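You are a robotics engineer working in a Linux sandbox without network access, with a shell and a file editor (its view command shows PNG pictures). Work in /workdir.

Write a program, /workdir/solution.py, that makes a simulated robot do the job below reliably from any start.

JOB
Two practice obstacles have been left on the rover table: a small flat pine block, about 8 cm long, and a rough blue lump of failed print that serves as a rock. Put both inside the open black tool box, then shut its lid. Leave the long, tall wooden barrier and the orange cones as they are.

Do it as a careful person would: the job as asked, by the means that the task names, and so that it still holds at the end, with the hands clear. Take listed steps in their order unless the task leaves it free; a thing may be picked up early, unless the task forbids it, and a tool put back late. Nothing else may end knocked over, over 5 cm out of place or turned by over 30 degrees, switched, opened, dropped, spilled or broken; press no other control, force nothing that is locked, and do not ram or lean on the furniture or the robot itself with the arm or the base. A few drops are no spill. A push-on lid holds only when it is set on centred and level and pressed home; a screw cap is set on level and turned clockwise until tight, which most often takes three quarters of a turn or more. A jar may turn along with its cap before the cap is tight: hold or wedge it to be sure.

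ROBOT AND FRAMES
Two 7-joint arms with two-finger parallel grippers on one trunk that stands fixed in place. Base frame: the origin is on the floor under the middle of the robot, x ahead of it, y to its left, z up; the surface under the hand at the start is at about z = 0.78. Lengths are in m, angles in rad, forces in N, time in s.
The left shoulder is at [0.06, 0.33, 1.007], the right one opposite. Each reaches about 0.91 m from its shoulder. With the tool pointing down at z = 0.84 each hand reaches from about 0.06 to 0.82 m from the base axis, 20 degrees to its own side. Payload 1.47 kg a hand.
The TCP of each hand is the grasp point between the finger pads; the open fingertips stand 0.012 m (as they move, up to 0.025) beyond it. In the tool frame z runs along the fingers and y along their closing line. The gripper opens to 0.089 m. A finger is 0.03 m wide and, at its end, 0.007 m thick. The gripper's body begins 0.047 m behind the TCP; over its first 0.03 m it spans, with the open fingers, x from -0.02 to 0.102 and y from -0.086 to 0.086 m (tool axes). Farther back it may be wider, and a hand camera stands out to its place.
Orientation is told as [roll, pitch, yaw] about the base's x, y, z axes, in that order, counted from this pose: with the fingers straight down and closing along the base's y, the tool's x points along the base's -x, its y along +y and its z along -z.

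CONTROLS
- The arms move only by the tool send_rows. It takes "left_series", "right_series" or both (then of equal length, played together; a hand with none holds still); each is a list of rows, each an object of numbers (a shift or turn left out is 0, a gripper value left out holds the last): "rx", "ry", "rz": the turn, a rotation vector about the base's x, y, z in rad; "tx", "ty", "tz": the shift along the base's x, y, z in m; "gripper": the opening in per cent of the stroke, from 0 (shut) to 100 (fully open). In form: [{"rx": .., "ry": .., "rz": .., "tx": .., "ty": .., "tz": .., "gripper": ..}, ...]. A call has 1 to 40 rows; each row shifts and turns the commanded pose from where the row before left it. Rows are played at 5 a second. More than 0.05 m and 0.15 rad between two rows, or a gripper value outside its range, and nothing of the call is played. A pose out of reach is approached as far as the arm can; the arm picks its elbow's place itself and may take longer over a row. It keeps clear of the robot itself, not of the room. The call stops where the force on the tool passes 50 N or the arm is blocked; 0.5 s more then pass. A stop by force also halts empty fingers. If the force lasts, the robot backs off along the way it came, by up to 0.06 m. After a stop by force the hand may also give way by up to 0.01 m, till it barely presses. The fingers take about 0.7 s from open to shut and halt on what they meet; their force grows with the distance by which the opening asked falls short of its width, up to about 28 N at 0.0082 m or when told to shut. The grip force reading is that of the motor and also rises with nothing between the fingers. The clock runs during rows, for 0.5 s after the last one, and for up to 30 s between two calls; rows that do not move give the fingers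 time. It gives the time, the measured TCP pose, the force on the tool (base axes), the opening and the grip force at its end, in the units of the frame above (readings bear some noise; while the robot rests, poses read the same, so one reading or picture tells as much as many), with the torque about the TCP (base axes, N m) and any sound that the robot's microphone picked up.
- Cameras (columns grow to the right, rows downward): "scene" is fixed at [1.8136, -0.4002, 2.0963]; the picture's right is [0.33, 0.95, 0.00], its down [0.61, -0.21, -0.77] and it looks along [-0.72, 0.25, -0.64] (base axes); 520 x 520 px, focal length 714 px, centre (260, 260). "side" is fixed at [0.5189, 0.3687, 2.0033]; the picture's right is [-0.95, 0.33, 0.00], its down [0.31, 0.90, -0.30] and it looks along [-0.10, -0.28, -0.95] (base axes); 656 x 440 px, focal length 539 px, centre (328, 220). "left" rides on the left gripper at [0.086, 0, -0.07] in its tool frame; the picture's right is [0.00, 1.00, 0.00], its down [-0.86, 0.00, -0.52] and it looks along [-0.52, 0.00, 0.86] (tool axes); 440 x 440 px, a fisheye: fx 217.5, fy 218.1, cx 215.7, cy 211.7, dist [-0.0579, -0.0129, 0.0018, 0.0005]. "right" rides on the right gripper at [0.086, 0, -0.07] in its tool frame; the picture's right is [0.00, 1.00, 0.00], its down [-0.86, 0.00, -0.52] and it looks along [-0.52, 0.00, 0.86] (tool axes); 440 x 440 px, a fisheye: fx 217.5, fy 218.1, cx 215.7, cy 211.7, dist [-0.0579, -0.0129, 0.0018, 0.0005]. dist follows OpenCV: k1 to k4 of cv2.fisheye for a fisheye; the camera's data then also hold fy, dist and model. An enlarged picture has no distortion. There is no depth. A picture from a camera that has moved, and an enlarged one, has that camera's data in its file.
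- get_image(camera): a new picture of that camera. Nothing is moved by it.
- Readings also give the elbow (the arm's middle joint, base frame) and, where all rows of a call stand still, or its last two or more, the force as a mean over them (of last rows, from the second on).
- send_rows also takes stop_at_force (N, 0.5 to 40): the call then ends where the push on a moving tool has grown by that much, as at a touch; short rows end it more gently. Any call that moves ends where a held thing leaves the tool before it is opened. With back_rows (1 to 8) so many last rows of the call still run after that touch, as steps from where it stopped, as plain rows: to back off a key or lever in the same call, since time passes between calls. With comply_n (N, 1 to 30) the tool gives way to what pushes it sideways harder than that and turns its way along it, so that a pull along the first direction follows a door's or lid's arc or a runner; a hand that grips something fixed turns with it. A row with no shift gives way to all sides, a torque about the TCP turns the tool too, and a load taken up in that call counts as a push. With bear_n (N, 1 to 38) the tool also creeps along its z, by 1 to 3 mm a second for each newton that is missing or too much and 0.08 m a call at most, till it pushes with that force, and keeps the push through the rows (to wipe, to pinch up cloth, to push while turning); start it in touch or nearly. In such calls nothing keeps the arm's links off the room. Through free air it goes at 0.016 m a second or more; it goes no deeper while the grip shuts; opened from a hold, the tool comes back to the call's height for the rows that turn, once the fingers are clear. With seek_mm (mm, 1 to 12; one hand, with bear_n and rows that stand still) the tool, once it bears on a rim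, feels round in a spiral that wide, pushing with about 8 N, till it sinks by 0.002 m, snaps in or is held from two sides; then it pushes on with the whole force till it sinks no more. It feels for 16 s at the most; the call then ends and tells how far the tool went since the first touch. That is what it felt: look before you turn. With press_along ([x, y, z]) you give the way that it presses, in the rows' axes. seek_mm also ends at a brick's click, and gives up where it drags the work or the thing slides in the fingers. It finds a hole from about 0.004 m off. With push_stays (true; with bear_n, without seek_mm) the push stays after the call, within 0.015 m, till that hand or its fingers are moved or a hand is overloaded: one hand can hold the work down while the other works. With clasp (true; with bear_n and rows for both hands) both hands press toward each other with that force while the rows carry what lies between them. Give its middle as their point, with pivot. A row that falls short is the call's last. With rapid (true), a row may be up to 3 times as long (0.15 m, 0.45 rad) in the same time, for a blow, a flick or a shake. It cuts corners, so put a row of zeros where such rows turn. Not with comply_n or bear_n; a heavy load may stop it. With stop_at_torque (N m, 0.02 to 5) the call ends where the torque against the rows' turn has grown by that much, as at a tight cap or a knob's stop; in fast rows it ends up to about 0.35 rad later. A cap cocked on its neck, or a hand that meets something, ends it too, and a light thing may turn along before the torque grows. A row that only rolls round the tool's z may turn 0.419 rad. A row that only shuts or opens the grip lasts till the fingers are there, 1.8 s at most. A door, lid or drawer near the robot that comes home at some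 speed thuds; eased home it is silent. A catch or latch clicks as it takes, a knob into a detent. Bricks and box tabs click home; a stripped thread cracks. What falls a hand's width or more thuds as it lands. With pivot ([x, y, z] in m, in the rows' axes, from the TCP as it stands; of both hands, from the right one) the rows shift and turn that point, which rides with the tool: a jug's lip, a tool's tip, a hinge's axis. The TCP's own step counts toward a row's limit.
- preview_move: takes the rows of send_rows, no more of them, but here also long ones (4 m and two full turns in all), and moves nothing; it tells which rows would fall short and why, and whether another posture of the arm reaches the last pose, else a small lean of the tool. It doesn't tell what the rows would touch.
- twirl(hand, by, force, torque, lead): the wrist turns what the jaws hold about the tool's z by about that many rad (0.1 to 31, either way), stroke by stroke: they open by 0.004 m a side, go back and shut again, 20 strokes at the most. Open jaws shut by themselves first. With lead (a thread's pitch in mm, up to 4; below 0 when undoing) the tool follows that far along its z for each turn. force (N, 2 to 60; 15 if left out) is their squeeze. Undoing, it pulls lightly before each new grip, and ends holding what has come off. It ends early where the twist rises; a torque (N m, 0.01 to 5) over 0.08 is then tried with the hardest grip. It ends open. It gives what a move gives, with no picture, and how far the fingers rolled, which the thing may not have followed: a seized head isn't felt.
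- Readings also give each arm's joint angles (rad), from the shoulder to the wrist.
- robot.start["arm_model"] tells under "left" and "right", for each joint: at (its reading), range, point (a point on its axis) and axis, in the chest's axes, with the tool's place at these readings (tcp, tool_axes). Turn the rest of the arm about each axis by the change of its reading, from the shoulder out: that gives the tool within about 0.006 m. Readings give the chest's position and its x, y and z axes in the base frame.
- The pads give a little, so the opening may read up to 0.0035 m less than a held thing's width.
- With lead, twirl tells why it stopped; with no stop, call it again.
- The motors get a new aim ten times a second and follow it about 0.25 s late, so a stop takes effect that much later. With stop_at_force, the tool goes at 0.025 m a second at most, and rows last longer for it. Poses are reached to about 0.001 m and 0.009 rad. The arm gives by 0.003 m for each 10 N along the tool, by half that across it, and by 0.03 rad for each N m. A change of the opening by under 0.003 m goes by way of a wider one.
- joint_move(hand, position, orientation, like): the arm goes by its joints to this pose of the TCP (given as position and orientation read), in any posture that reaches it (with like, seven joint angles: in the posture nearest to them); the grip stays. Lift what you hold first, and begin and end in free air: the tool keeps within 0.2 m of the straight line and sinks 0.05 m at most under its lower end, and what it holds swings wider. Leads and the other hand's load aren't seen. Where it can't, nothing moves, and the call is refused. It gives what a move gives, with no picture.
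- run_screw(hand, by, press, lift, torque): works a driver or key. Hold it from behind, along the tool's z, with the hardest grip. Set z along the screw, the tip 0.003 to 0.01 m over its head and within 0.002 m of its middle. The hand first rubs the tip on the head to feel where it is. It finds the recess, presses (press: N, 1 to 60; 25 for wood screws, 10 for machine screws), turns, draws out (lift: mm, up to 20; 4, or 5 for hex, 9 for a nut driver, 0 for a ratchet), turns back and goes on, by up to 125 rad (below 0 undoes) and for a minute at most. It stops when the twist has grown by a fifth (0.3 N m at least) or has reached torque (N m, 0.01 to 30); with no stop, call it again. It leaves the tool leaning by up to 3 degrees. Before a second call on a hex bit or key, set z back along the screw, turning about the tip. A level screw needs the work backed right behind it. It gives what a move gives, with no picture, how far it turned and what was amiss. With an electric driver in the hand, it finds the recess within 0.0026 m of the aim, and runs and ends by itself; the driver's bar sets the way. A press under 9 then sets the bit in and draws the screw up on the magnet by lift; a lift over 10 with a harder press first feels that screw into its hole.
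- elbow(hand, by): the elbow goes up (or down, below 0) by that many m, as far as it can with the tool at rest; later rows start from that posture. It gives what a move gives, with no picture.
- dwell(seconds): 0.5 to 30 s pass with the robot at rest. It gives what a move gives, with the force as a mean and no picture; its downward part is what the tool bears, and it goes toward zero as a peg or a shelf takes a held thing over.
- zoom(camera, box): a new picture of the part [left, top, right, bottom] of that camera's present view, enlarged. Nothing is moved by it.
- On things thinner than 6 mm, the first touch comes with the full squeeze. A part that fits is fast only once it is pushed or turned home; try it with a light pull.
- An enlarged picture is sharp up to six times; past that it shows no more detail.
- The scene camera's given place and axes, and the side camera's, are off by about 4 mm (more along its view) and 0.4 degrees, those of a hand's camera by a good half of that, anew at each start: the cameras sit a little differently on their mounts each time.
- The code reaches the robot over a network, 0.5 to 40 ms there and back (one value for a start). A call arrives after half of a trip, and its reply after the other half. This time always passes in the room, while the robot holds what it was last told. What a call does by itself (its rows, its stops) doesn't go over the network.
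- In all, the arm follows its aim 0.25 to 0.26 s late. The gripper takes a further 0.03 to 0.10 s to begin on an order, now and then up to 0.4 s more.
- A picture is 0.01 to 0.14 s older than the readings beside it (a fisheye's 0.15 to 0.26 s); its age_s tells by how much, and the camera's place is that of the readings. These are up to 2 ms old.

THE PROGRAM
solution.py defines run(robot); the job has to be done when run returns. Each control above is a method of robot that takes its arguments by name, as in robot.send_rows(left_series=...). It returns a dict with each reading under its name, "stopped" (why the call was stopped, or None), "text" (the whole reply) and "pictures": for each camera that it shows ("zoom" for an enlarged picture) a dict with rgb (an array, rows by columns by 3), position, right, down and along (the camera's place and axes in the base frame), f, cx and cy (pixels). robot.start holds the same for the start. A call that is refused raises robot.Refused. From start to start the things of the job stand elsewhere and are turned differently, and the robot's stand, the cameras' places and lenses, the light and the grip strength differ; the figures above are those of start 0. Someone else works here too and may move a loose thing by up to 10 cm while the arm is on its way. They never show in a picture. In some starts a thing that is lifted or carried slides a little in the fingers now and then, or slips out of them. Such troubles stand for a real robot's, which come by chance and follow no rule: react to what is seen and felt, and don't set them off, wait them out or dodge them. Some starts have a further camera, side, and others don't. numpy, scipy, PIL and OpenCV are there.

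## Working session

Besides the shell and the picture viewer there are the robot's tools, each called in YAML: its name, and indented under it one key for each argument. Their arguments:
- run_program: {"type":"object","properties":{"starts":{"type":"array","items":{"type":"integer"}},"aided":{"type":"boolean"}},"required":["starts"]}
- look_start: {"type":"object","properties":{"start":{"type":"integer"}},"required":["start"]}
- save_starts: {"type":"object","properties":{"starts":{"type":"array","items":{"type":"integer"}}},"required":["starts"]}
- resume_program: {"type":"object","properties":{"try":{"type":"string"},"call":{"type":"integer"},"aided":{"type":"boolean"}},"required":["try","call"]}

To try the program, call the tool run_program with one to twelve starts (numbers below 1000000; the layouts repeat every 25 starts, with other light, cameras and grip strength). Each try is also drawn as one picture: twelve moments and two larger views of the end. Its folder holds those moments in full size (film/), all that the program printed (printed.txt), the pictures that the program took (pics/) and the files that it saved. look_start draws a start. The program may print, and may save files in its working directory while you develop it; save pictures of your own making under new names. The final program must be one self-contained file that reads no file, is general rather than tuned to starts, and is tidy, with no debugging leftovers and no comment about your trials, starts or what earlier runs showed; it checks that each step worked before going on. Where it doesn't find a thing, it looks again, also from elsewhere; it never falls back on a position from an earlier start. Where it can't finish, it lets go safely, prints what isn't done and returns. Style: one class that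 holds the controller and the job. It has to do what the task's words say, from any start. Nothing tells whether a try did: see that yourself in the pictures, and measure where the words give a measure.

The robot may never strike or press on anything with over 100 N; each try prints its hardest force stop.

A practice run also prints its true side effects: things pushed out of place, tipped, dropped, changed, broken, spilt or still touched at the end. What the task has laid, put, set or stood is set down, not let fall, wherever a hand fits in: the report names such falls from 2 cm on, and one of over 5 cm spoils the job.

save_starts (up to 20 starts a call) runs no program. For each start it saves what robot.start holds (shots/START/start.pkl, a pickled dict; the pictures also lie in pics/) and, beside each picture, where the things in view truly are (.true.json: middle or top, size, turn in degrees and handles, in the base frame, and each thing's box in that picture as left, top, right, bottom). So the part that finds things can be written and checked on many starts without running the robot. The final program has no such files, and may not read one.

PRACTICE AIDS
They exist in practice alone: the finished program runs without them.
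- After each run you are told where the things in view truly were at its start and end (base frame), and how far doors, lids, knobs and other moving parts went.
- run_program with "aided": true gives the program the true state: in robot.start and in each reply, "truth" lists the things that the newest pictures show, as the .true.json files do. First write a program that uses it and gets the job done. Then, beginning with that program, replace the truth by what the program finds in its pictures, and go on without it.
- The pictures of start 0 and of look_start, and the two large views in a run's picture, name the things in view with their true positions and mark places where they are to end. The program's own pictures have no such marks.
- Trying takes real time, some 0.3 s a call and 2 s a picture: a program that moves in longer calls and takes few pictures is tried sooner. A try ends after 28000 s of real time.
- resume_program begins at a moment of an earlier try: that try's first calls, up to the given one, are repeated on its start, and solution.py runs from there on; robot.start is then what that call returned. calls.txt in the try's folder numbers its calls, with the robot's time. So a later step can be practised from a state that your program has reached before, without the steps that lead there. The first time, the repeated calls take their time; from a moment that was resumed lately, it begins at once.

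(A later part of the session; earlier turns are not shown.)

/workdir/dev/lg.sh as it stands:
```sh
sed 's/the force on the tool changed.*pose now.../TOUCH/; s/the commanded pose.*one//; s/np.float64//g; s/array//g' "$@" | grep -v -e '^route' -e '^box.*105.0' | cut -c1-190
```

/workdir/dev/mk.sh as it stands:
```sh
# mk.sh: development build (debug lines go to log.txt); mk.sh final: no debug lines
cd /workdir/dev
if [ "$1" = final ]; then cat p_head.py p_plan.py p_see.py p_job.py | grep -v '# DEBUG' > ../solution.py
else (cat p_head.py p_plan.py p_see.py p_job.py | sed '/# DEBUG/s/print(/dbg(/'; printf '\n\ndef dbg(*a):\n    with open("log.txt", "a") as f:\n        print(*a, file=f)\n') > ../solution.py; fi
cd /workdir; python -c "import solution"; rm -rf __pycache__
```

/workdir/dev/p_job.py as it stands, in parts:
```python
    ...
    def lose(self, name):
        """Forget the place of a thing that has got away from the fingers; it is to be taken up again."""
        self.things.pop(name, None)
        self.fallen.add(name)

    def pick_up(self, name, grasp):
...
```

```bash
cd /workdir; sh dev/lg.sh runs/029_start56/log.txt | head -120
```

```text
find pine block [('right', [1.056, 0.784], 0.4), ('right', [0.996, 0.824], 0.19), ('right', [0.343, -0.202], 0.07), ('left', [0.347, -0.2], 0.11), ('right', [1.057, 0.794], 0.52), ('right', 
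find blue lump [('right', [0.387, 0.218], 0.03), ('left', [0.389, 0.221], 0.02), ('right', [0.387, 0.219], 0.04), ('left', [0.389, 0.219], 0.03), ('scene', [0.38, 0.228], 0.06), ('right', [0
pine block left grasp 0.042 [-0.69  0.   -0.   -0.    0.  ] 0.021
pine block right grasp 0.043 [ 0.52 -0.1  -0.02  0.01  0.  ] 0.021
close pine block [([0.344, -0.1975], 0, [0.084, 0.055])]
   -> [ 0.344  -0.1975]
  adjust 0.005 room 0.0417 0.0417 miss [0.]
close pine block [([0.3455, -0.1995], 0, [0.085, 0.057])]
   -> [ 0.3455 -0.1995]
  adjust 0.002 room 0.0417 0.0417 miss [0.]
at grasp [ 0.0005  0.0008 -0.0004]
width 0.0502 [1.2, 0.1, -0.3]
lifted 65.8 0.0502 [0.3, -0.4, -0.6]
set ((0.021), ([ 0.08, -0.  ,  0.61, -0.05,  0.05,  0.3 , -0.22]))
  ! 72.2 joint_move stopped (left hand): the held thing left the tool;  thud 0.0 0.0888
find pine block [('scene', [0.45, -0.117], 0.09), ('scene', [0.423, 0.818], 0.53), ('right', [0.454, -0.119], 0.04), ('left', [0.457, -0.128], 0.07), ('side', [0.447, -0.124], 0.1)]
pine block left grasp 0.042 [0.22 0.   0.   0.   0.  ] 0.022
pine block right grasp 0.042 [-0.99  0.    0.    0.    0.  ] 0.023
close pine block [([0.4538, -0.1222], 85, [0.082, 0.054])]
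   -> [ 0.4538 -0.1222]
  adjust 0.0031 room 0.0417 0.0417 miss [0.]
close pine block [([0.454, -0.1211], 85, [0.082, 0.055])]
   -> [ 0.454  -0.1211]
  adjust 0.0011 room 0.0417 0.0417 miss [0.]
at grasp [-0.0016  0.0003 -0.0001]
width 0.0501 [1.0, 0.6, -0.5]
  ! 116.4 send_rows  thud 0.0887 0.0498
lifted 116.4 0.0498 [-0.4, 0.2, -0.1]
set ((0.02), ([ 0.1 ,  0.  ,  0.58,  0.04, -0.02,  0.17, -0.15]))
  ! 118.8 joint_move stopped (right hand): the held thing left the tool;  0.0887 0.0
find pine block [('scene', [0.453, -0.118], 0.05), ('scene', [0.423, 0.818], 0.53), ('right', [0.928, 0.442], 0.4), ('right', [0.457, -0.12], 0.05), ('left', [0.46, -0.129], 0.04), ('side', 
pine block left grasp 0.039 [-0.34 -0.    0.    0.    0.  ] 0.019
pine block right grasp 0.039 [-0.57  0.   -0.    0.    0.  ] 0.021
close pine block [([0.452, -0.1227], 85, [0.081, 0.054])]
   -> [ 0.452  -0.1227]
  adjust 0.0045 room 0.0388 0.0417 miss [0.]
close pine block [([0.4518, -0.1237], 84, [0.082, 0.056])]
   -> [ 0.4518 -0.1237]
  adjust 0.0009 room 0.0388 0.0417 miss [0.]
at grasp [-0.0012 -0.0007 -0.0005]
width 0.0497 [0.6, 0.3, 0.5]
  ! 159.8 send_rows stopped in row 14 (right hand): the held thing left the tool;  0.0887 0.0
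lifted 161.2 0.0 [-0.3, -1.1, -0.3]
find pine block [('scene', [0.558, -0.115], 0.25), ('scene', [0.423, 0.818], 0.53), ('right', [0.563, -0.12], 0.15), ('left', [0.573, -0.118], 0.49), ('side', [0.553, -0.126], 0.14)]
pine block right grasp 0.018 [-0.85 -0.5  -0.    0.    0.  ] 0.02
close pine block [([0.5649, -0.1081], 73, [0.12, 0.055])]
   -> [ 0.5649 -0.1081]
  adjust 0.0123 room 0.0176 0.0064 miss [0.]
pine block right grasp 0.006 [-0.96 -0.5  -0.   -0.    0.  ] 0.022
pine block right grasp 0.01 [-0.69 -0.54 -0.01 -0.    0.  ] 0.021
pine block right grasp 0.002 [ 0.99  0.52 -0.    0.    0.  ] 0.026
close pine block [([0.5643, -0.1099], 73, [0.117, 0.056])]
   -> [ 0.5643 -0.1099]
  adjust 0.0018 room 0.0064 0.0083 miss [0.]
close pine block [([0.5609, -0.1237], 74, [0.084, 0.057])]
   -> [ 0.5609 -0.1237]
  adjust 0.0147 room 0.0064 0.0212 miss [0.]
at grasp [ 0.0002 -0.0005 -0.0011]
width 0.05 [0.2, 0.2, -0.2]
lifted 221.9 0.05 [0.2, 0.7, 0.0]
set ((0.02), ([-0.01,  0.02,  2.58,  0.01,  0.01,  0.3 ,  0.12]))
  ! 231.4 joint_move stopped (right hand): the held thing left the tool;  thud 0.0887 0.0001
find pine block [('scene', [0.637, -0.158], 0.03), ('scene', [0.423, 0.818], 0.53), ('right', [0.64, -0.16], 0.08), ('left', [0.618, -0.636], 0.59), ('side', [0.633, -0.164], 0.08)]
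pine block right grasp 0.02 [-0.93 -0.4   0.01 -0.    0.  ] 0.021
close pine block [([0.6385, -0.163], 45, [0.081, 0.054])]
   -> [ 0.6385 -0.163 ]
  adjust 0.0032 room 0.0203 0.0233 miss [0.]
close pine block [([0.6399, -0.1618], 44, [0.082, 0.056])]
   -> [ 0.6399 -0.1618]
  adjust 0.0018 room 0.0203 0.0214 miss [0.]
at grasp [0.0009 0.001  0.0001]
width 0.0499 [-0.6, 0.7, -0.8]
lifted 267.9 0.0499 [0.8, 0.3, -0.8]
set ((0.021), ([ 0.03, -0.02,  3.69, -0.01, -0.09,  0.04,  0.05]))
  adjust 0.0 room 0.0208 0.0208 miss [0.]
  ! 283.2 send_rows stopped in row 9 (right hand): TOUCHNone 0.0887 0.0499
at floor [-0.0011 -0.0017  0.0105] [-0.3, -0.2, 0.8] 0.0499
close pine block [([0.7246, 0.0417], 40, [0.086, 0.058])]
   -> [0.7246 0.0417]
blue lump left grasp 0.045 [ 0.26 -0.09  0.   -0.    0.  ] 0.021
blue lump right grasp 0.044 [-0.71  0.    0.   -0.    0.  ] 0.022
close blue lump [([0.3841, 0.2174], -50, [0.036, 0.031])]
   -> [0.3841 0.2174]
  adjust 0.0049 room 0.0435 0.0435 miss [0.]
close blue lump [([0.3846, 0.217], -49, [0.038, 0.032])]
   -> [0.3846 0.217 ]
  adjust 0.0009 room 0.0435 0.0435 miss [0.]
at grasp [-0.0008  0.0004 -0.0011]
width 0.0303 [0.0, -0.6, 0.0]
lifted 332.6 0.0303 [-0.5, 0.3, -1.4]
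set ((0.023), ([ 0.11,  0.01,  0.61,  0.02, -0.03,  0.22, -0.14]))
  adjust 0.001 room 0.0226 0.0226 miss [0.]
  ! 352.7 send_rows stopped in row 13 (right hand): TOUCHone 0.0887 0.0302
at floor [-0.0033  0.0011  0.0027] [0.9, 0.2, 0.6] 0.0302
close blue lump [([0.649, 0.0058], 45, [0.039, 0.033])]
   -> [0.6489 0.006 ]
find pine block [('scene', [0.717, 0.051], 0.17), ('scene', [0.423, 0.818], 0.53), ('right', [0.931, 0.442], 0.34), ('side', [0.719, 0.042], 0.16)]
find blue lump [('scene', [0.643, 0.016], 0.14), ('side', [0.646, 0.003], 0.06)]
lid left 0.028 [ 0.04 -0.91  0.22 -0.11  0.07]
  adjust 0.0002 room 0.0282 0.0288 miss [0.]
at handle [-0.0005 -0.0005 -0.0003] [0.1, 0.1, 0.5]
handle 0.0225 [-0.2, 0.3, 1.3] [-0.06, -0.02, 0.03]
2 0.0221 [-2.5, 1.7, -0.7] [0.23, -0.01, -0.13]
6 0.0221 [-3.9, -1.0, -1.3] [0.23, -0.08, -0.35]
10 0.0221 [-0.7, 1.2, -4.6] [0.25, 0.22, -0.33]
  ! 410.6 send_rows  click 0.0221 0.0882
14 0.0221 [1.9, 0.7, -4.2] [0.23, 0.22, -0.11]
box [0.7645 0.0313 3.2982] 1.7 [0.76, 0.26, 0.26]
box [0.7643 0.0315 3.301 ] 0.4 [0.79, 0.28, 0.79]
```

```bash
cd /workdir/dev; python - <<'E'
s=open('p_job.py').read()
s=s.replace('''        self.things.pop(name, None)
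        self.fallen.add(name)
''','''        print(f"The {name} is not in the fingers; looking for it again.")
        self.things.pop(name, None)
        self.fallen.add(name)
''')
open('p_job.py','w').write(s)
E
sh mk.sh
```

```text
(no output)
```

run_program:
  starts: [76,77,78,80,82,83,86,87,88,89,91,92]

```text
start 76: the program ran to its end; ended at 352 s after 242 calls; force stops 0; side effects: none; picture: runs/030_start76/film.png
truly, at the start (base frame, m): pine block middle [0.34, -0.25, 0.789], turned -180.0 degrees; tool box top [0.732, -0.008, 0.784], turned 39.0 degrees; failed print middle [0.385, 0.202, 0.792], turned -77.0 degrees; tool box lid middle [0.623, 0.129, 0.997], turned to 105.0 degrees (shut 0.0, open 105.0)
truly, at the end (base frame, m): tool box lid middle [0.73, -0.007, 0.947], turned to -0.0 degrees (shut 0.0, open 105.0); rover power switch middle [0.342, 0.704, 0.836], turned to -12.0 degrees (shut -12.0, open 12.0); rover go button middle [0.4, 0.695, 0.838], slid to -0.0 (shut 0.0, open 0.003); rover right wheel middle [0.307, 0.71, 0.812], turned to 0.0 degrees (shut 0.0, open 360.0); rover mode dial middle [0.375, 0.785, 0.844], turned to 0.0 degrees (shut 0.0, open 60.0); rover middle [0.375, 0.739, 0.807], turned 0.0 degrees; rover left wheel middle [0.443, 0.71, 0.812], turned to 0.0 degrees (shut 0.0, open 360.0); marker cone middle [0.37, -0.75, 0.824], turned -95.0 degrees
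truly, parts that move: tool box lid turns from 0 (shut) to 105 (open) degrees: 105 at the start, -0 to 105 on the way, -0 at the end; rover go button slides from 0 (shut) to 3 (open) mm: -0 at the start, -0 to -0 on the way, -0 at the end; rover power switch turns from -12 (shut) to 12 (open) degrees: -12 at the start, -12 to -12 on the way, -12 at the end; rover right wheel turns from 0 (shut) to 360 (open) degrees: 0 at the start, 0 to 0 on the way, 0 at the end; rover mode dial turns from 0 (shut) to 60 (open) degrees: 0 at the start, 0 to 0 on the way, 0 at the end; rover left wheel turns from 0 (shut) to 360 (open) degrees: 0 at the start, 0 to 0 on the way, 0 at the end
The pine block is not in the fingers; looking for it again.
The blue lump is not in the fingers; looking for it again.
Both things are in the tool box and its lid is shut.

start 77: the program ran to its end; ended at 697 s after 463 calls; force stops 0; side effects: scrap tipped; picture: runs/030_start77/film.png
truly, at the start (base frame, m): pine block middle [0.39, -0.15, 0.789], turned 180.0 degrees; tool box top [0.666, 0.186, 0.784], turned 112.0 degrees; failed print middle [0.28, 0.247, 0.792], turned 156.0 degrees; tool box lid middle [0.504, 0.121, 0.997], turned to 105.0 degrees (shut 0.0, open 105.0)
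truly, at the end (base frame, m): pine block middle [0.676, 0.22, 0.793], turned 77.0 degrees; tool box top [0.666, 0.186, 0.784], turned 112.0 degrees; failed print middle [0.62, 0.214, 0.799], turned 71.0 degrees; tool box lid middle [0.504, 0.121, 0.997], turned to 105.0 degrees (shut 0.0, open 105.0); marker cone middle [0.42, -0.65, 0.824], turned -95.0 degrees
truly, parts that move: tool box lid turns from 0 (shut) to 105 (open) degrees: 105 at the start, 105 to 105 on the way, 105 at the end; rover power switch turns from -12 (shut) to 12 (open) degrees: -12 at the start, -12 to -12 on the way, -12 at the end; rover go button slides from 0 (shut) to 3 (open) mm: -0 at the start, -0 to -0 on the way, -0 at the end; rover left wheel turns from 0 (shut) to 360 (open) degrees: 0 at the start, 0 to 0 on the way, 0 at the end; rover right wheel turns from 0 (shut) to 360 (open) degrees: 0 at the start, 0 to 0 on the way, 0 at the end; rover mode dial turns from 0 (shut) to 60 (open) degrees: 0 at the start, 0 to 0 on the way, 0 at the end
The pine block is not in the fingers; looking for it again.
The pine block is not in the fingers; looking for it again.
The pine block is not in the fingers; looking for it again.
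The blue lump is not in the fingers; looking for it again.
Not done: pine block not in the tool box; its lid is left open.

start 78: the program ran to its end; ended at 287 s after 182 calls; force stops 0; side effects: none; picture: runs/030_start78/film.png
truly, at the start (base frame, m): pine block middle [0.34, -0.2, 0.789], turned -180.0 degrees; tool box top [0.748, 0.037, 0.784], turned 84.0 degrees; failed print middle [0.373, 0.223, 0.792], turned 65.0 degrees; tool box lid middle [0.574, 0.056, 0.997], turned to 105.0 degrees (shut 0.0, open 105.0)
truly, at the end (base frame, m): tool box lid middle [0.748, 0.035, 0.947], turned to -0.0 degrees (shut 0.0, open 105.0); rover power switch middle [0.342, 0.754, 0.836], turned to -12.0 degrees (shut -12.0, open 12.0); rover go button middle [0.4, 0.745, 0.838], slid to -0.0 (shut 0.0, open 0.003); marker cone middle [0.37, -0.7, 0.824], turned -95.0 degrees; rover right wheel middle [0.307, 0.76, 0.812], turned to 0.0 degrees (shut 0.0, open 360.0); rover mode dial middle [0.375, 0.835, 0.844], turned to 0.0 degrees (shut 0.0, open 60.0); rover middle [0.375, 0.789, 0.807], turned 0.0 degrees; rover left wheel middle [0.443, 0.76, 0.812], turned to 0.0 degrees (shut 0.0, open 360.0)
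truly, parts that move: tool box lid turns from 0 (shut) to 105 (open) degrees: 105 at the start, -0 to 105 on the way, -0 at the end; rover go button slides from 0 (shut) to 3 (open) mm: -0 at the start, -0 to -0 on the way, -0 at the end; rover power switch turns from -12 (shut) to 12 (open) degrees: -12 at the start, -12 to -12 on the way, -12 at the end; rover right wheel turns from 0 (shut) to 360 (open) degrees: 0 at the start, 0 to 0 on the way, 0 at the end; rover mode dial turns from 0 (shut) to 60 (open) degrees: 0 at the start, 0 to 0 on the way, 0 at the end; rover left wheel turns from 0 (shut) to 360 (open) degrees: 0 at the start, 0 to 0 on the way, 0 at the end
Both things are in the tool box and its lid is shut.

start 80: the program ran to its end; ended at 234 s after 174 calls; force stops 0; side effects: none; picture: runs/030_start80/film.png
truly, at the start (base frame, m): pine block middle [0.34, -0.2, 0.789], turned 180.0 degrees; tool box top [0.643, -0.022, 0.784], turned 19.0 degrees; failed print middle [0.302, 0.21, 0.792], turned 7.0 degrees; tool box lid middle [0.586, 0.143, 0.997], turned to 105.0 degrees (shut 0.0, open 105.0)
truly, at the end (base frame, m): tool box lid middle [0.644, -0.027, 0.947], turned to -0.0 degrees (shut 0.0, open 105.0); rover power switch middle [0.342, 0.754, 0.836], turned to -12.0 degrees (shut -12.0, open 12.0); rover go button middle [0.4, 0.745, 0.838], slid to -0.0 (shut 0.0, open 0.003); marker cone middle [0.37, -0.7, 0.824], turned -95.0 degrees; rover right wheel middle [0.307, 0.76, 0.812], turned to 0.0 degrees (shut 0.0, open 360.0); rover mode dial middle [0.375, 0.835, 0.844], turned to 0.0 degrees (shut 0.0, open 60.0); rover middle [0.375, 0.789, 0.807], turned 0.0 degrees; rover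 left wheel middle [0.443, 0.76, 0.812], turned to 0.0 degrees (shut 0.0, open 360.0)
truly, parts that move: tool box lid turns from 0 (shut) to 105 (open) degrees: 105 at the start, -0 to 105 on the way, -0 at the end; rover go button slides from 0 (shut) to 3 (open) mm: -0 at the start, -0 to -0 on the way, -0 at the end; rover power switch turns from -12 (shut) to 12 (open) degrees: -12 at the start, -12 to -12 on the way, -12 at the end; rover right wheel turns from 0 (shut) to 360 (open) degrees: 0 at the start, 0 to 0 on the way, 0 at the end; rover mode dial turns from 0 (shut) to 60 (open) degrees: 0 at the start, 0 to 0 on the way, 0 at the end; rover left wheel turns from 0 (shut) to 360 (open) degrees: 0 at the start, 0 to 0 on the way, 0 at the end
Both things are in the tool box and its lid is shut.

start 82: the program ran to its end; ended at 228 s after 170 calls; force stops 0; side effects: none; picture: runs/030_start82/film.png
truly, at the start (base frame, m): pine block middle [0.34, -0.2, 0.789], turned 180.0 degrees; tool box top [0.677, -0.059, 0.784], turned 161.0 degrees; failed print middle [0.256, 0.287, 0.792], turned 36.0 degrees; tool box lid middle [0.619, -0.224, 0.997], turned to 105.0 degrees (shut 0.0, open 105.0)
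truly, at the end (base frame, m): tool box lid middle [0.677, -0.057, 0.947], turned to -0.0 degrees (shut 0.0, open 105.0); rover power switch middle [0.342, 0.754, 0.836], turned to -12.0 degrees (shut -12.0, open 12.0); rover go button middle [0.4, 0.745, 0.838], slid to -0.0 (shut 0.0, open 0.003); marker cone middle [0.37, -0.7, 0.824], turned -95.0 degrees; rover middle [0.375, 0.789, 0.807], turned 0.0 degrees; rover left wheel middle [0.443, 0.76, 0.812], turned to 0.0 degrees (shut 0.0, open 360.0)
truly, parts that move: tool box lid turns from 0 (shut) to 105 (open) degrees: 105 at the start, 0 to 105 on the way, -0 at the end; rover go button slides from 0 (shut) to 3 (open) mm: -0 at the start, -0 to -0 on the way, -0 at the end; rover power switch turns from -12 (shut) to 12 (open) degrees: -12 at the start, -12 to -12 on the way, -12 at the end; rover right wheel turns from 0 (shut) to 360 (open) degrees: 0 at the start, 0 to 0 on the way, 0 at the end; rover mode dial turns from 0 (shut) to 60 (open) degrees: 0 at the start, 0 to 0 on the way, 0 at the end; rover left wheel turns from 0 (shut) to 360 (open) degrees: 0 at the start, 0 to 0 on the way, 0 at the end
Both things are in the tool box and its lid is shut.

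start 83: the program ran to its end; ended at 279 s after 204 calls; force stops 0; side effects: none; picture: runs/030_start83/film.png
truly, at the start (base frame, m): pine block middle [0.39, -0.25, 0.789], turned -180.0 degrees; tool box top [0.751, 0.042, 0.784], turned 105.0 degrees; failed print middle [0.271, 0.303, 0.792], turned -175.0 degrees; tool box lid middle [0.583, -0.005, 0.997], turned to 105.0 degrees (shut 0.0, open 105.0)
truly, at the end (base frame, m): tool box lid middle [0.754, 0.043, 0.947], turned to -0.0 degrees (shut 0.0, open 105.0); rover power switch middle [0.392, 0.704, 0.836], turned to -12.0 degrees (shut -12.0, open 12.0); rover go button middle [0.45, 0.695, 0.838], slid to -0.0 (shut 0.0, open 0.003); rover right wheel middle [0.357, 0.71, 0.812], turned to 0.0 degrees (shut 0.0, open 360.0); rover mode dial middle [0.425, 0.785, 0.844], turned to 0.0 degrees (shut 0.0, open 60.0); rover middle [0.425, 0.739, 0.807], turned 0.0 degrees; marker cone middle [0.42, -0.75, 0.824], turned -95.0 degrees; rover left wheel middle [0.493, 0.71, 0.812], turned to 0.0 degrees (shut 0.0, open 360.0)
truly, parts that move: tool box lid turns from 0 (shut) to 105 (open) degrees: 105 at the start, 0 to 105 on the way, -0 at the end; rover power switch turns from -12 (shut) to 12 (open) degrees: -12 at the start, -12 to -12 on the way, -12 at the end; rover go button slides from 0 (shut) to 3 (open) mm: -0 at the start, -0 to -0 on the way, -0 at the end; rover right wheel turns from 0 (shut) to 360 (open) degrees: 0 at the start, 0 to 0 on the way, 0 at the end; rover mode dial turns from 0 (shut) to 60 (open) degrees: 0 at the start, 0 to 0 on the way, 0 at the end; rover left wheel turns from 0 (shut) to 360 (open) degrees: 0 at the start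, 0 to 0 on the way, 0 at the end
Both things are in the tool box and its lid is shut.

start 86: the program ran to its end; ended at 265 s after 182 calls; force stops 0; side effects: none; picture: runs/030_start86/film.png
truly, at the start (base frame, m): pine block middle [0.39, -0.15, 0.789], turned 180.0 degrees; tool box top [0.659, 0.23, 0.784], turned 22.0 degrees; failed print middle [0.367, 0.274, 0.792], turned 106.0 degrees; tool box lid middle [0.594, 0.392, 0.997], turned to 105.0 degrees (shut 0.0, open 105.0)
truly, at the end (base frame, m): tool box lid middle [0.661, 0.229, 0.947], turned to -0.0 degrees (shut 0.0, open 105.0); marker cone middle [0.42, -0.65, 0.824], turned -95.0 degrees; rover power switch middle [0.392, 0.804, 0.836], turned to -12.0 degrees (shut -12.0, open 12.0); rover go button middle [0.45, 0.795, 0.838], slid to -0.0 (shut 0.0, open 0.003)
truly, parts that move: tool box lid turns from 0 (shut) to 105 (open) degrees: 105 at the start, 0 to 105 on the way, -0 at the end; rover power switch turns from -12 (shut) to 12 (open) degrees: -12 at the start, -12 to -12 on the way, -12 at the end; rover go button slides from 0 (shut) to 3 (open) mm: -0 at the start, -0 to -0 on the way, -0 at the end; rover right wheel turns from 0 (shut) to 360 (open) degrees: 0 at the start, 0 to 0 on the way, 0 at the end; rover left wheel turns from 0 (shut) to 360 (open) degrees: 0 at the start, 0 to 0 on the way, 0 at the end; rover mode dial turns from 0 (shut) to 60 (open) degrees: 0 at the start, 0 to 0 on the way, 0 at the end
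Both things are in the tool box and its lid is shut.

start 87: the program ran to its end; ended at 715 s after 448 calls; force stops 0; side effects: none; picture: runs/030_start87/film.png
truly, at the start (base frame, m): pine block middle [0.39, -0.25, 0.789], turned 180.0 degrees; tool box top [0.761, -0.127, 0.784], turned -171.0 degrees; failed print middle [0.473, 0.311, 0.792], turned -168.0 degrees; tool box lid middle [0.788, -0.3, 0.997], turned to 105.0 degrees (shut 0.0, open 105.0)
truly, at the end (base frame, m): tool box lid middle [0.761, -0.129, 0.947], turned to -0.0 degrees (shut 0.0, open 105.0); rover power switch middle [0.392, 0.704, 0.836], turned to -12.0 degrees (shut -12.0, open 12.0); rover go button middle [0.45, 0.695, 0.838], slid to -0.0 (shut 0.0, open 0.003); rover right wheel middle [0.357, 0.71, 0.812], turned to 0.0 degrees (shut 0.0, open 360.0); rover mode dial middle [0.425, 0.785, 0.844], turned to 0.0 degrees (shut 0.0, open 60.0); rover middle [0.425, 0.739, 0.807], turned 0.0 degrees; marker cone middle [0.42, -0.75, 0.824], turned -95.0 degrees; rover left wheel middle [0.493, 0.71, 0.812], turned to 0.0 degrees (shut 0.0, open 360.0)
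truly, parts that move: tool box lid turns from 0 (shut) to 105 (open) degrees: 105 at the start, -0 to 105 on the way, -0 at the end; rover power switch turns from -12 (shut) to 12 (open) degrees: -12 at the start, -12 to -12 on the way, -12 at the end; rover go button slides from 0 (shut) to 3 (open) mm: -0 at the start, -0 to -0 on the way, -0 at the end; rover right wheel turns from 0 (shut) to 360 (open) degrees: 0 at the start, 0 to 0 on the way, 0 at the end; rover mode dial turns from 0 (shut) to 60 (open) degrees: 0 at the start, 0 to 0 on the way, 0 at the end; rover left wheel turns from 0 (shut) to 360 (open) degrees: 0 at the start, 0 to 0 on the way, 0 at the end
The pine block is not in the fingers; looking for it again.
The pine block is not in the fingers; looking for it again.
The pine block is not in the fingers; looking for it again.
Both things are in the tool box and its lid is shut.

start 88: the program ran to its end; ended at 238 s after 175 calls; force stops 0; side effects: none; picture: runs/030_start88/film.png
truly, at the start (base frame, m): pine block middle [0.34, -0.15, 0.789], turned 180.0 degrees; tool box top [0.705, 0.058, 0.784], turned 69.0 degrees; failed print middle [0.336, 0.298, 0.792], turned 94.0 degrees; tool box lid middle [0.541, 0.119, 0.997], turned to 105.0 degrees (shut 0.0, open 105.0)
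truly, at the end (base frame, m): tool box lid middle [0.707, 0.057, 0.947], turned to -0.0 degrees (shut 0.0, open 105.0); marker cone middle [0.37, -0.65, 0.824], turned -95.0 degrees; rover go button middle [0.4, 0.795, 0.838], slid to -0.0 (shut 0.0, open 0.003); rover power switch middle [0.342, 0.804, 0.836], turned to -12.0 degrees (shut -12.0, open 12.0)
truly, parts that move: tool box lid turns from 0 (shut) to 105 (open) degrees: 105 at the start, -0 to 105 on the way, -0 at the end; rover go button slides from 0 (shut) to 3 (open) mm: -0 at the start, -0 to -0 on the way, -0 at the end; rover power switch turns from -12 (shut) to 12 (open) degrees: -12 at the start, -12 to -12 on the way, -12 at the end
Both things are in the tool box and its lid is shut.

start 89: the program ran to its end; ended at 332 s after 215 calls; force stops 0; side effects: none; picture: runs/030_start89/film.png
truly, at the start (base frame, m): pine block middle [0.34, -0.25, 0.789], turned 180.0 degrees; tool box top [0.781, -0.021, 0.784], turned 70.0 degrees; failed print middle [0.479, 0.237, 0.792], turned 28.0 degrees; tool box lid middle [0.617, 0.038, 0.997], turned to 105.0 degrees (shut 0.0, open 105.0)
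truly, at the end (base frame, m): tool box lid middle [0.781, -0.023, 0.947], turned to -0.0 degrees (shut 0.0, open 105.0); rover power switch middle [0.342, 0.704, 0.836], turned to -12.0 degrees (shut -12.0, open 12.0); rover go button middle [0.4, 0.695, 0.838], slid to -0.0 (shut 0.0, open 0.003); rover right wheel middle [0.307, 0.71, 0.812], turned to 0.0 degrees (shut 0.0, open 360.0); rover mode dial middle [0.375, 0.785, 0.844], turned to 0.0 degrees (shut 0.0, open 60.0); rover middle [0.375, 0.739, 0.807], turned 0.0 degrees; rover left wheel middle [0.443, 0.71, 0.812], turned to 0.0 degrees (shut 0.0, open 360.0); marker cone middle [0.37, -0.75, 0.824], turned -95.0 degrees
truly, parts that move: tool box lid turns from 0 (shut) to 105 (open) degrees: 105 at the start, -0 to 105 on the way, -0 at the end; rover go button slides from 0 (shut) to 3 (open) mm: -0 at the start, -0 to -0 on the way, -0 at the end; rover power switch turns from -12 (shut) to 12 (open) degrees: -12 at the start, -12 to -12 on the way, -12 at the end; rover right wheel turns from 0 (shut) to 360 (open) degrees: 0 at the start, 0 to 0 on the way, 0 at the end; rover left wheel turns from 0 (shut) to 360 (open) degrees: 0 at the start, 0 to 0 on the way, 0 at the end; rover mode dial turns from 0 (shut) to 60 (open) degrees: 0 at the start, 0 to 0 on the way, 0 at the end
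The blue lump is not in the fingers; looking for it again.
Both things are in the tool box and its lid is shut.

start 91: the program ran to its end; ended at 277 s after 207 calls; force stops 0; side effects: none; picture: runs/030_start91/film.png
truly, at the start (base frame, m): pine block middle [0.34, -0.15, 0.789], turned 180.0 degrees; tool box top [0.681, 0.107, 0.784], turned 144.0 degrees; failed print middle [0.423, 0.389, 0.792], turned 113.0 degrees; tool box lid middle [0.579, -0.035, 0.997], turned to 105.0 degrees (shut 0.0, open 105.0)
truly, at the end (base frame, m): tool box lid middle [0.682, 0.105, 0.947], turned to -0.0 degrees (shut 0.0, open 105.0); marker cone middle [0.37, -0.65, 0.824], turned -95.0 degrees; rover go button middle [0.4, 0.795, 0.838], slid to -0.0 (shut 0.0, open 0.003)
truly, parts that move: tool box lid turns from 0 (shut) to 105 (open) degrees: 105 at the start, -0 to 105 on the way, -0 at the end; rover go button slides from 0 (shut) to 3 (open) mm: -0 at the start, -0 to -0 on the way, -0 at the end; rover power switch turns from -12 (shut) to 12 (open) degrees: -12 at the start, -12 to -12 on the way, -12 at the end; rover left wheel turns from 0 (shut) to 360 (open) degrees: 0 at the start, 0 to 0 on the way, 0 at the end; rover right wheel turns from 0 (shut) to 360 (open) degrees: 0 at the start, 0 to 0 on the way, 0 at the end; rover mode dial turns from 0 (shut) to 60 (open) degrees: 0 at the start, 0 to 0 on the way, 0 at the end
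Refused: it found no way there; nothing moved
Both things are in the tool box and its lid is shut.

start 92: the program ran to its end; ended at 392 s after 266 calls; force stops 0; side effects: none; picture: runs/030_start92/film.png
truly, at the start (base frame, m): pine block middle [0.34, -0.2, 0.789], turned 180.0 degrees; tool box top [0.642, 0.097, 0.784], turned -15.0 degrees; failed print middle [0.406, 0.337, 0.792], turned -81.0 degrees; tool box lid middle [0.688, 0.265, 0.997], turned to 105.0 degrees (shut 0.0, open 105.0)
truly, at the end (base frame, m): tool box lid middle [0.643, 0.097, 0.947], turned to -0.0 degrees (shut 0.0, open 105.0); rover power switch middle [0.342, 0.754, 0.836], turned to -12.0 degrees (shut -12.0, open 12.0); rover go button middle [0.4, 0.745, 0.838], slid to -0.0 (shut 0.0, open 0.003); marker cone middle [0.37, -0.7, 0.824], turned -95.0 degrees; rover right wheel middle [0.307, 0.76, 0.812], turned to 0.0 degrees (shut 0.0, open 360.0); rover mode dial middle [0.375, 0.835, 0.844], turned to 0.0 degrees (shut 0.0, open 60.0); rover middle [0.375, 0.789, 0.807], turned 0.0 degrees; rover left wheel middle [0.443, 0.76, 0.812], turned to 0.0 degrees (shut 0.0, open 360.0)
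truly, parts that move: tool box lid turns from 0 (shut) to 105 (open) degrees: 105 at the start, -0 to 105 on the way, -0 at the end; rover go button slides from 0 (shut) to 3 (open) mm: -0 at the start, -0 to -0 on the way, -0 at the end; rover power switch turns from -12 (shut) to 12 (open) degrees: -12 at the start, -12 to -12 on the way, -12 at the end; rover right wheel turns from 0 (shut) to 360 (open) degrees: 0 at the start, 0 to 0 on the way, 0 at the end; rover mode dial turns from 0 (shut) to 60 (open) degrees: 0 at the start, 0 to 0 on the way, 0 at the end; rover left wheel turns from 0 (shut) to 360 (open) degrees: 0 at the start, 0 to 0 on the way, 0 at the end
The pine block is not in the fingers; looking for it again.
The pine block is not in the fingers; looking for it again.
The blue lump is not in the fingers; looking for it again.
Both things are in the tool box and its lid is shut.
```

```bash
cd /workdir; sh dev/lg.sh runs/030_start77/log.txt | grep -v -e '^   ->' -e '^width' -e '^at grasp' | cut -c1-170
```

```text
find pine block [('right', [0.388, -0.147], 0.11), ('left', [0.392, -0.153], 0.08), ('right', [0.91, 0.676], 0.65), ('right', [0.386, -0.147], 0.15), ('left', [0.391, -0.
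find blue lump [('right', [0.277, 0.253], 0.14), ('left', [0.279, 0.245], 0.02), ('right', [0.275, 0.253], 0.14), ('left', [0.279, 0.245], 0.02), ('scene', [0.277, 0.237]
pine block left grasp 0.042 [ 0.42 -0.   -0.   -0.    0.  ] 0.022
pine block right grasp 0.041 [-0.09 -0.    0.   -0.    0.  ] None
close pine block [([0.3895, -0.147], 0, [0.081, 0.053])]
  adjust 0.002 room 0.0417 0.0417 miss [0.]
close pine block [([0.387, -0.147], 0, [0.083, 0.055])]
  adjust 0.0025 room 0.0417 0.0417 miss [0.]
  ! 56.6 send_rows stopped in row 8 (left hand): the held thing left the tool;  0.0001 0.0886
lifted 60.1 0.0001 [-0.4, -0.5, -0.1]
find pine block [('scene', [0.762, 0.491], 0.41), ('scene', [0.383, -0.159], 0.05), ('right', [0.389, -0.142], 0.12), ('left', [0.412, -0.651], 0.37), ('left', [0.386, -0
pine block left grasp 0.042 [ 0.32 -0.   -0.    0.    0.  ] 0.021
pine block right grasp 0.042 [ 0.52 -0.    0.    0.    0.  ] None
close pine block [([0.387, -0.1445], 0, [0.081, 0.053])]
  adjust 0.002 room 0.0417 0.0417 miss [0.]
close pine block [([0.384, -0.145], 0, [0.081, 0.054])]
  adjust 0.003 room 0.0417 0.0417 miss [0.]
lifted 104.8 0.0887 [-0.7, 0.3, -0.7]
find pine block [('scene', [0.762, 0.491], 0.41), ('scene', [0.314, -0.202], 0.03), ('right', [0.316, -0.188], 0.1), ('left', [0.316, -0.186], 0.1), ('side', [0.316, -0.1
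pine block left grasp 0.025 [ 0.09 -0.03 -0.   -0.    0.  ] 0.021
pine block right grasp 0.041 [ 0.89 -0.17 -0.02  0.03  0.  ] None
close pine block [([0.319, -0.186], 0, [0.082, 0.054])]
  adjust 0.0035 room 0.025 0.0279 miss [0.]
close pine block [([0.3158, -0.1861], 1, [0.083, 0.056])]
  adjust 0.0032 room 0.025 0.0253 miss [0.]
lifted 152.0 0.0505 [-0.4, 0.3, -0.1]
set ((0.022), ([-0.04,  0.  , -3.7 , -0.07,  0.04, -0.13, -0.02]))
  adjust 0.002 room 0.0216 0.0194 miss [0.]
  ! 186.5 send_rows stopped in row 6 (left hand): TOUCH None 0.0 0.0886
at floor [-0.0007  0.0037  0.0178] [-0.2, 0.6, -0.5] 0.0
find pine block [('scene', [0.762, 0.491], 0.41), ('scene', [0.676, 0.202], 0.1), ('left', [0.686, 0.208], 0.04), ('side', [0.679, 0.225], 0.09)]
pine block left grasp 0.013 [ 0.42 -0.16  0.06  0.01  0.  ] 0.012
close pine block [([0.682, 0.218], 76, [0.09, 0.049])]
  adjust 0.0096 room 0.0127 0.0123 miss [0.]
close pine block []
lifted 232.7 0.089 [0.1, -0.7, 0.3]
find pine block [('scene', [0.762, 0.491], 0.41), ('scene', [0.676, 0.202], 0.1), ('left', [0.686, 0.208], 0.04), ('side', [0.679, 0.225], 0.08)]
pine block left grasp 0.013 [ 0.9  -0.17  0.1  -0.01  0.  ] 0.015
close pine block [([0.6817, 0.2181], 77, [0.089, 0.05])]
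  adjust 0.01 room 0.013 0.0113 miss [0.]
close pine block []
lifted 279.5 0.089 [1.1, 0.5, -0.1]
find pine block [('scene', [0.762, 0.491], 0.41), ('scene', [0.676, 0.202], 0.1), ('left', [0.687, 0.207], 0.02), ('left', [0.412, -0.654], 0.44), ('side', [0.679, 0.225]
pine block left grasp 0.013 [ 0.12 -0.12  0.06  0.01  0.  ] 0.015
close pine block [([0.6818, 0.2183], 77, [0.088, 0.051])]
  adjust 0.0121 room 0.0134 0.0115 miss [0.]
close pine block []
lifted 325.4 0.089 [0.2, 0.7, -0.1]
find pine block [('scene', [0.762, 0.491], 0.41), ('scene', [0.676, 0.202], 0.1), ('right', [1.06, 0.64], 0.49), ('left', [0.685, 0.208], 0.03), ('left', [0.411, -0.654],
find pine block [('left', [0.675, 0.223], 0.17)]
find pine block [('left', [0.776, 0.544], 0.54)]
find pine block []
find pine block [('left', [0.679, 0.212], 0.15), ('left', [0.491, 0.848], 0.6)]
find pine block []
find pine block [('left', [0.672, 0.22], 0.2)]
find pine block []
blue lump left grasp 0.011 [-0.18  0.27 -0.02 -0.01  0.  ] 0.031
blue lump right grasp 0.01 [-0.43  0.19  0.    0.    0.  ] None
blue lump left grasp 0.016 [ 0.64 -0.26 -0.16 -0.04  0.  ] 0.024
blue lump right grasp 0.014 [ 0.74 -0.19 -0.03  0.02  0.  ] None
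close blue lump [([0.2789, 0.2457], -24, [0.036, 0.031])]
  adjust 0.0025 room 0.0107 0.0088 miss [0.]
close blue lump [([0.2802, 0.2451], -24, [0.036, 0.032])]
  adjust 0.0013 room 0.0107 0.0084 miss [0.]
lifted 477.3 0.0298 [0.4, -0.3, -0.1]
set ((0.029), ([-0.03, -0.02,  2.55,  0.07, -0.01, -0.41, -0.03]))
  ! 486.6 joint_move  thud 0.0 0.0886
  ! 487.3 joint_move stopped (left hand): the held thing left the tool;  0.0 0.0886
find blue lump [('scene', [0.272, 0.299], 0.01), ('right', [0.272, 0.314], 0.42), ('left', [0.272, 0.308], 0.02), ('side', [0.274, 0.314], 0.01)]
blue lump left grasp 0.004 [-0.74  0.25 -0.15  0.03  0.  ] 0.029
blue lump right grasp 0.003 [-0.61  0.18 -0.01 -0.01  0.  ] None
blue lump left grasp 0.008 [ 0.42 -0.23 -0.12 -0.11  0.  ] 0.026
blue lump right grasp 0.007 [ 0.74 -0.19 -0.05 -0.01  0.  ] None
blue lump left grasp 0.008 [-0.68  0.22 -0.06 -0.03  0.  ] 0.03
blue lump right grasp 0.007 [-0.38  0.19 -0.01  0.01  0.  ] None
close blue lump [([0.275, 0.3068], -30, [0.036, 0.031])]
lump 1 0.94 0.9 [0.272 0.307 0.8  ] [-0.39  0.33 -0.86]
  adjust 0.0037 room 0.0037 0.0047 miss [0.]
close blue lump [([0.2759, 0.3066], -30, [0.036, 0.032])]
lump 2 0.95 0.86 [0.27  0.307 0.798] [ 0.45  0.63 -0.63]
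  adjust 0.001 room 0.0037 0.0056 miss [0.]
lifted 543.3 0.03 [0.2, -0.3, -0.8]
set ((0.03), ([-0.03, -0.02, -3.78,  0.06,  0.09,  0.05,  0.1 ]))
  adjust 0.0018 room 0.0298 0.0298 miss [0.]
  ! 579.0 send_rows stopped in row 6 (left hand): TOUCH None 0.03 0.0886
at floor [ 0.0022 -0.0009  0.0182] [-0.1, 0.0, 0.7] 0.03
close blue lump [([0.6223, 0.2199], 69, [0.044, 0.03])]
find pine block [('scene', [0.762, 0.491], 0.41), ('scene', [0.676, 0.202], 0.07), ('left', [0.687, 0.208], 0.03), ('side', [0.678, 0.225], 0.09)]
find blue lump [('scene', [0.622, 0.192], 0.07), ('left', [0.637, 0.193], 0.06), ('side', [0.626, 0.221], 0.02)]
find pine block [('scene', [0.762, 0.491], 0.41), ('scene', [0.676, 0.202], 0.07), ('left', [0.691, 0.207], 0.08), ('side', [0.678, 0.225], 0.09)]
find pine block [('left', [0.675, 0.222], 0.16)]
find pine block [('left', [1.076, -0.826], 0.67)]
find pine block [('right', [1.028, 0.854], 0.67), ('right', [0.419, 0.819], 0.63)]
find pine block [('left', [0.676, 0.209], 0.14)]
find pine block []
find pine block [('left', [0.671, 0.215], 0.2)]
find pine block []
```

View /workdir/runs/030_start77/film.png

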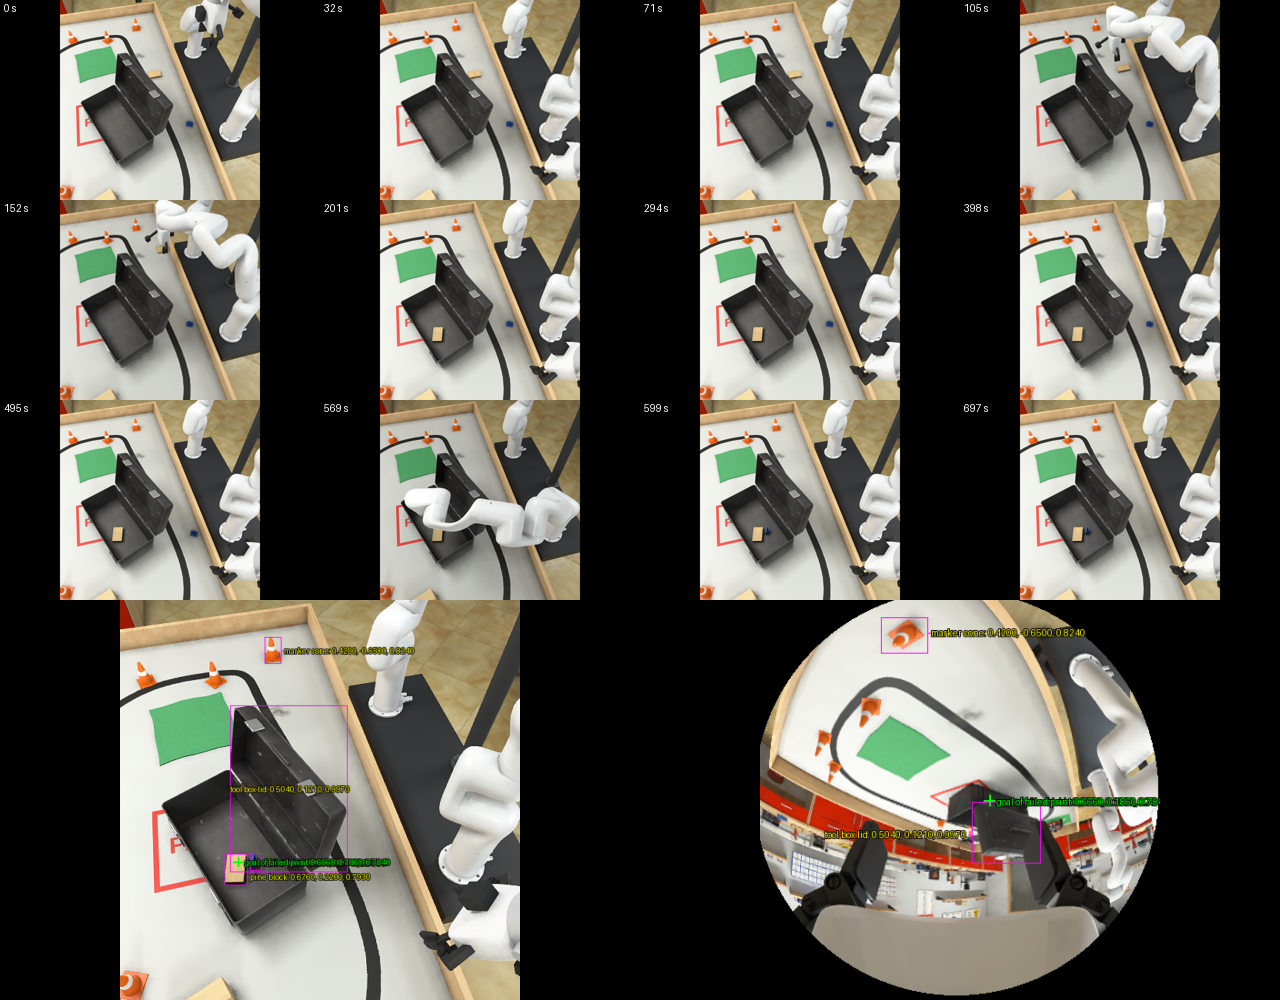

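```bash
cd /workdir/runs/030_start77; grep -n "get_image" calls.txt | awk '$2>170 && $2<240' | tr '\n' ';'; echo; ls pics | grep left.png | tr '\n' ' '; grep -B3 -A3 '186.5' log.txt | cut -c1-420
```

```text
104:104 177.3 s get_image;105:105 177.3 s get_image;106:106 177.4 s get_image;107:107 177.4 s get_image;119:119 201.2 s get_image;120:120 201.2 s get_image;121:121 201.3 s get_image;122:122 201.3 s get_image;135:135 223.1 s get_image;138:138 229.8 s get_image;
000_left.png 005_left.png 025_left.png 038_left.png 042_left.png 060_left.png 072_left.png 076_left.png 094_left.png 107_left.png 111_left.png 128_left.png 145_left.png 160_left.png 164_left.png 182_left.png 196_left.png 200_left.png 215_left.png 230_left.png 233_left.png 249_left.png 255_left.png 264_left.png 282_left.png 310_left.png 339_left.png 343_left.png 363_left.png 376_left.png 379_left.png 401_left.png 410_left.png 413_left.png 424_left.png 429_left.png 435_left.png 449_left.png 470_left.png 490_left.png route 152.0 left 3 [-0.82  1.05  1.63  1.51 -1.08  1.58 -1.02]
box [0.6652 0.1868 5.0902] 105.0 [0.36, 0.66, 0.66]
  adjust 0.002 room 0.0216 0.0194 miss [0.]
  ! 186.5 send_rows stopped in row 6 (left hand): the force on the tool changed by as much as was asked; the commanded pose now li None 0.0 0.0886
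at floor [-0.0007  0.0037  0.0178] [-0.2, 0.6, -0.5] 0.0
route 190.1 left 2 [-1.01 -0.18 -0.08  1.62  0.51  1.92  1.23]
box [0.6646 0.1857 5.0914] 105.0 [0.29, 0.76, 0.76]
```

```bash
cd /workdir/runs/030_start77; python - <<'E'
import cv2,numpy as np
ims=[cv2.imread(f'pics/{n}_left.png') for n in ('111','145','160','164')]
ims=[cv2.imread(f'pics/{n}_left.png') for n in ('111','128','145','160','164','182')]
cv2.imwrite('/tmp/a.png',np.vstack([np.hstack(ims[:3]),np.hstack(ims[3:])]))
E
sed -n '107,120p' calls.txt
```

```text
107 177.4 s get_image
108 184.8 s send_rows
109 186.5 s send_rows
110 190.1 s send_rows
111 191.4 s joint_move
112 192.5 s joint_move
113 194.5 s joint_move
114 195.6 s joint_move
115 197.6 s joint_move
116 198.8 s joint_move
117 200.2 s send_rows
118 201.2 s dwell
119 201.2 s get_image
120 201.2 s get_image
```

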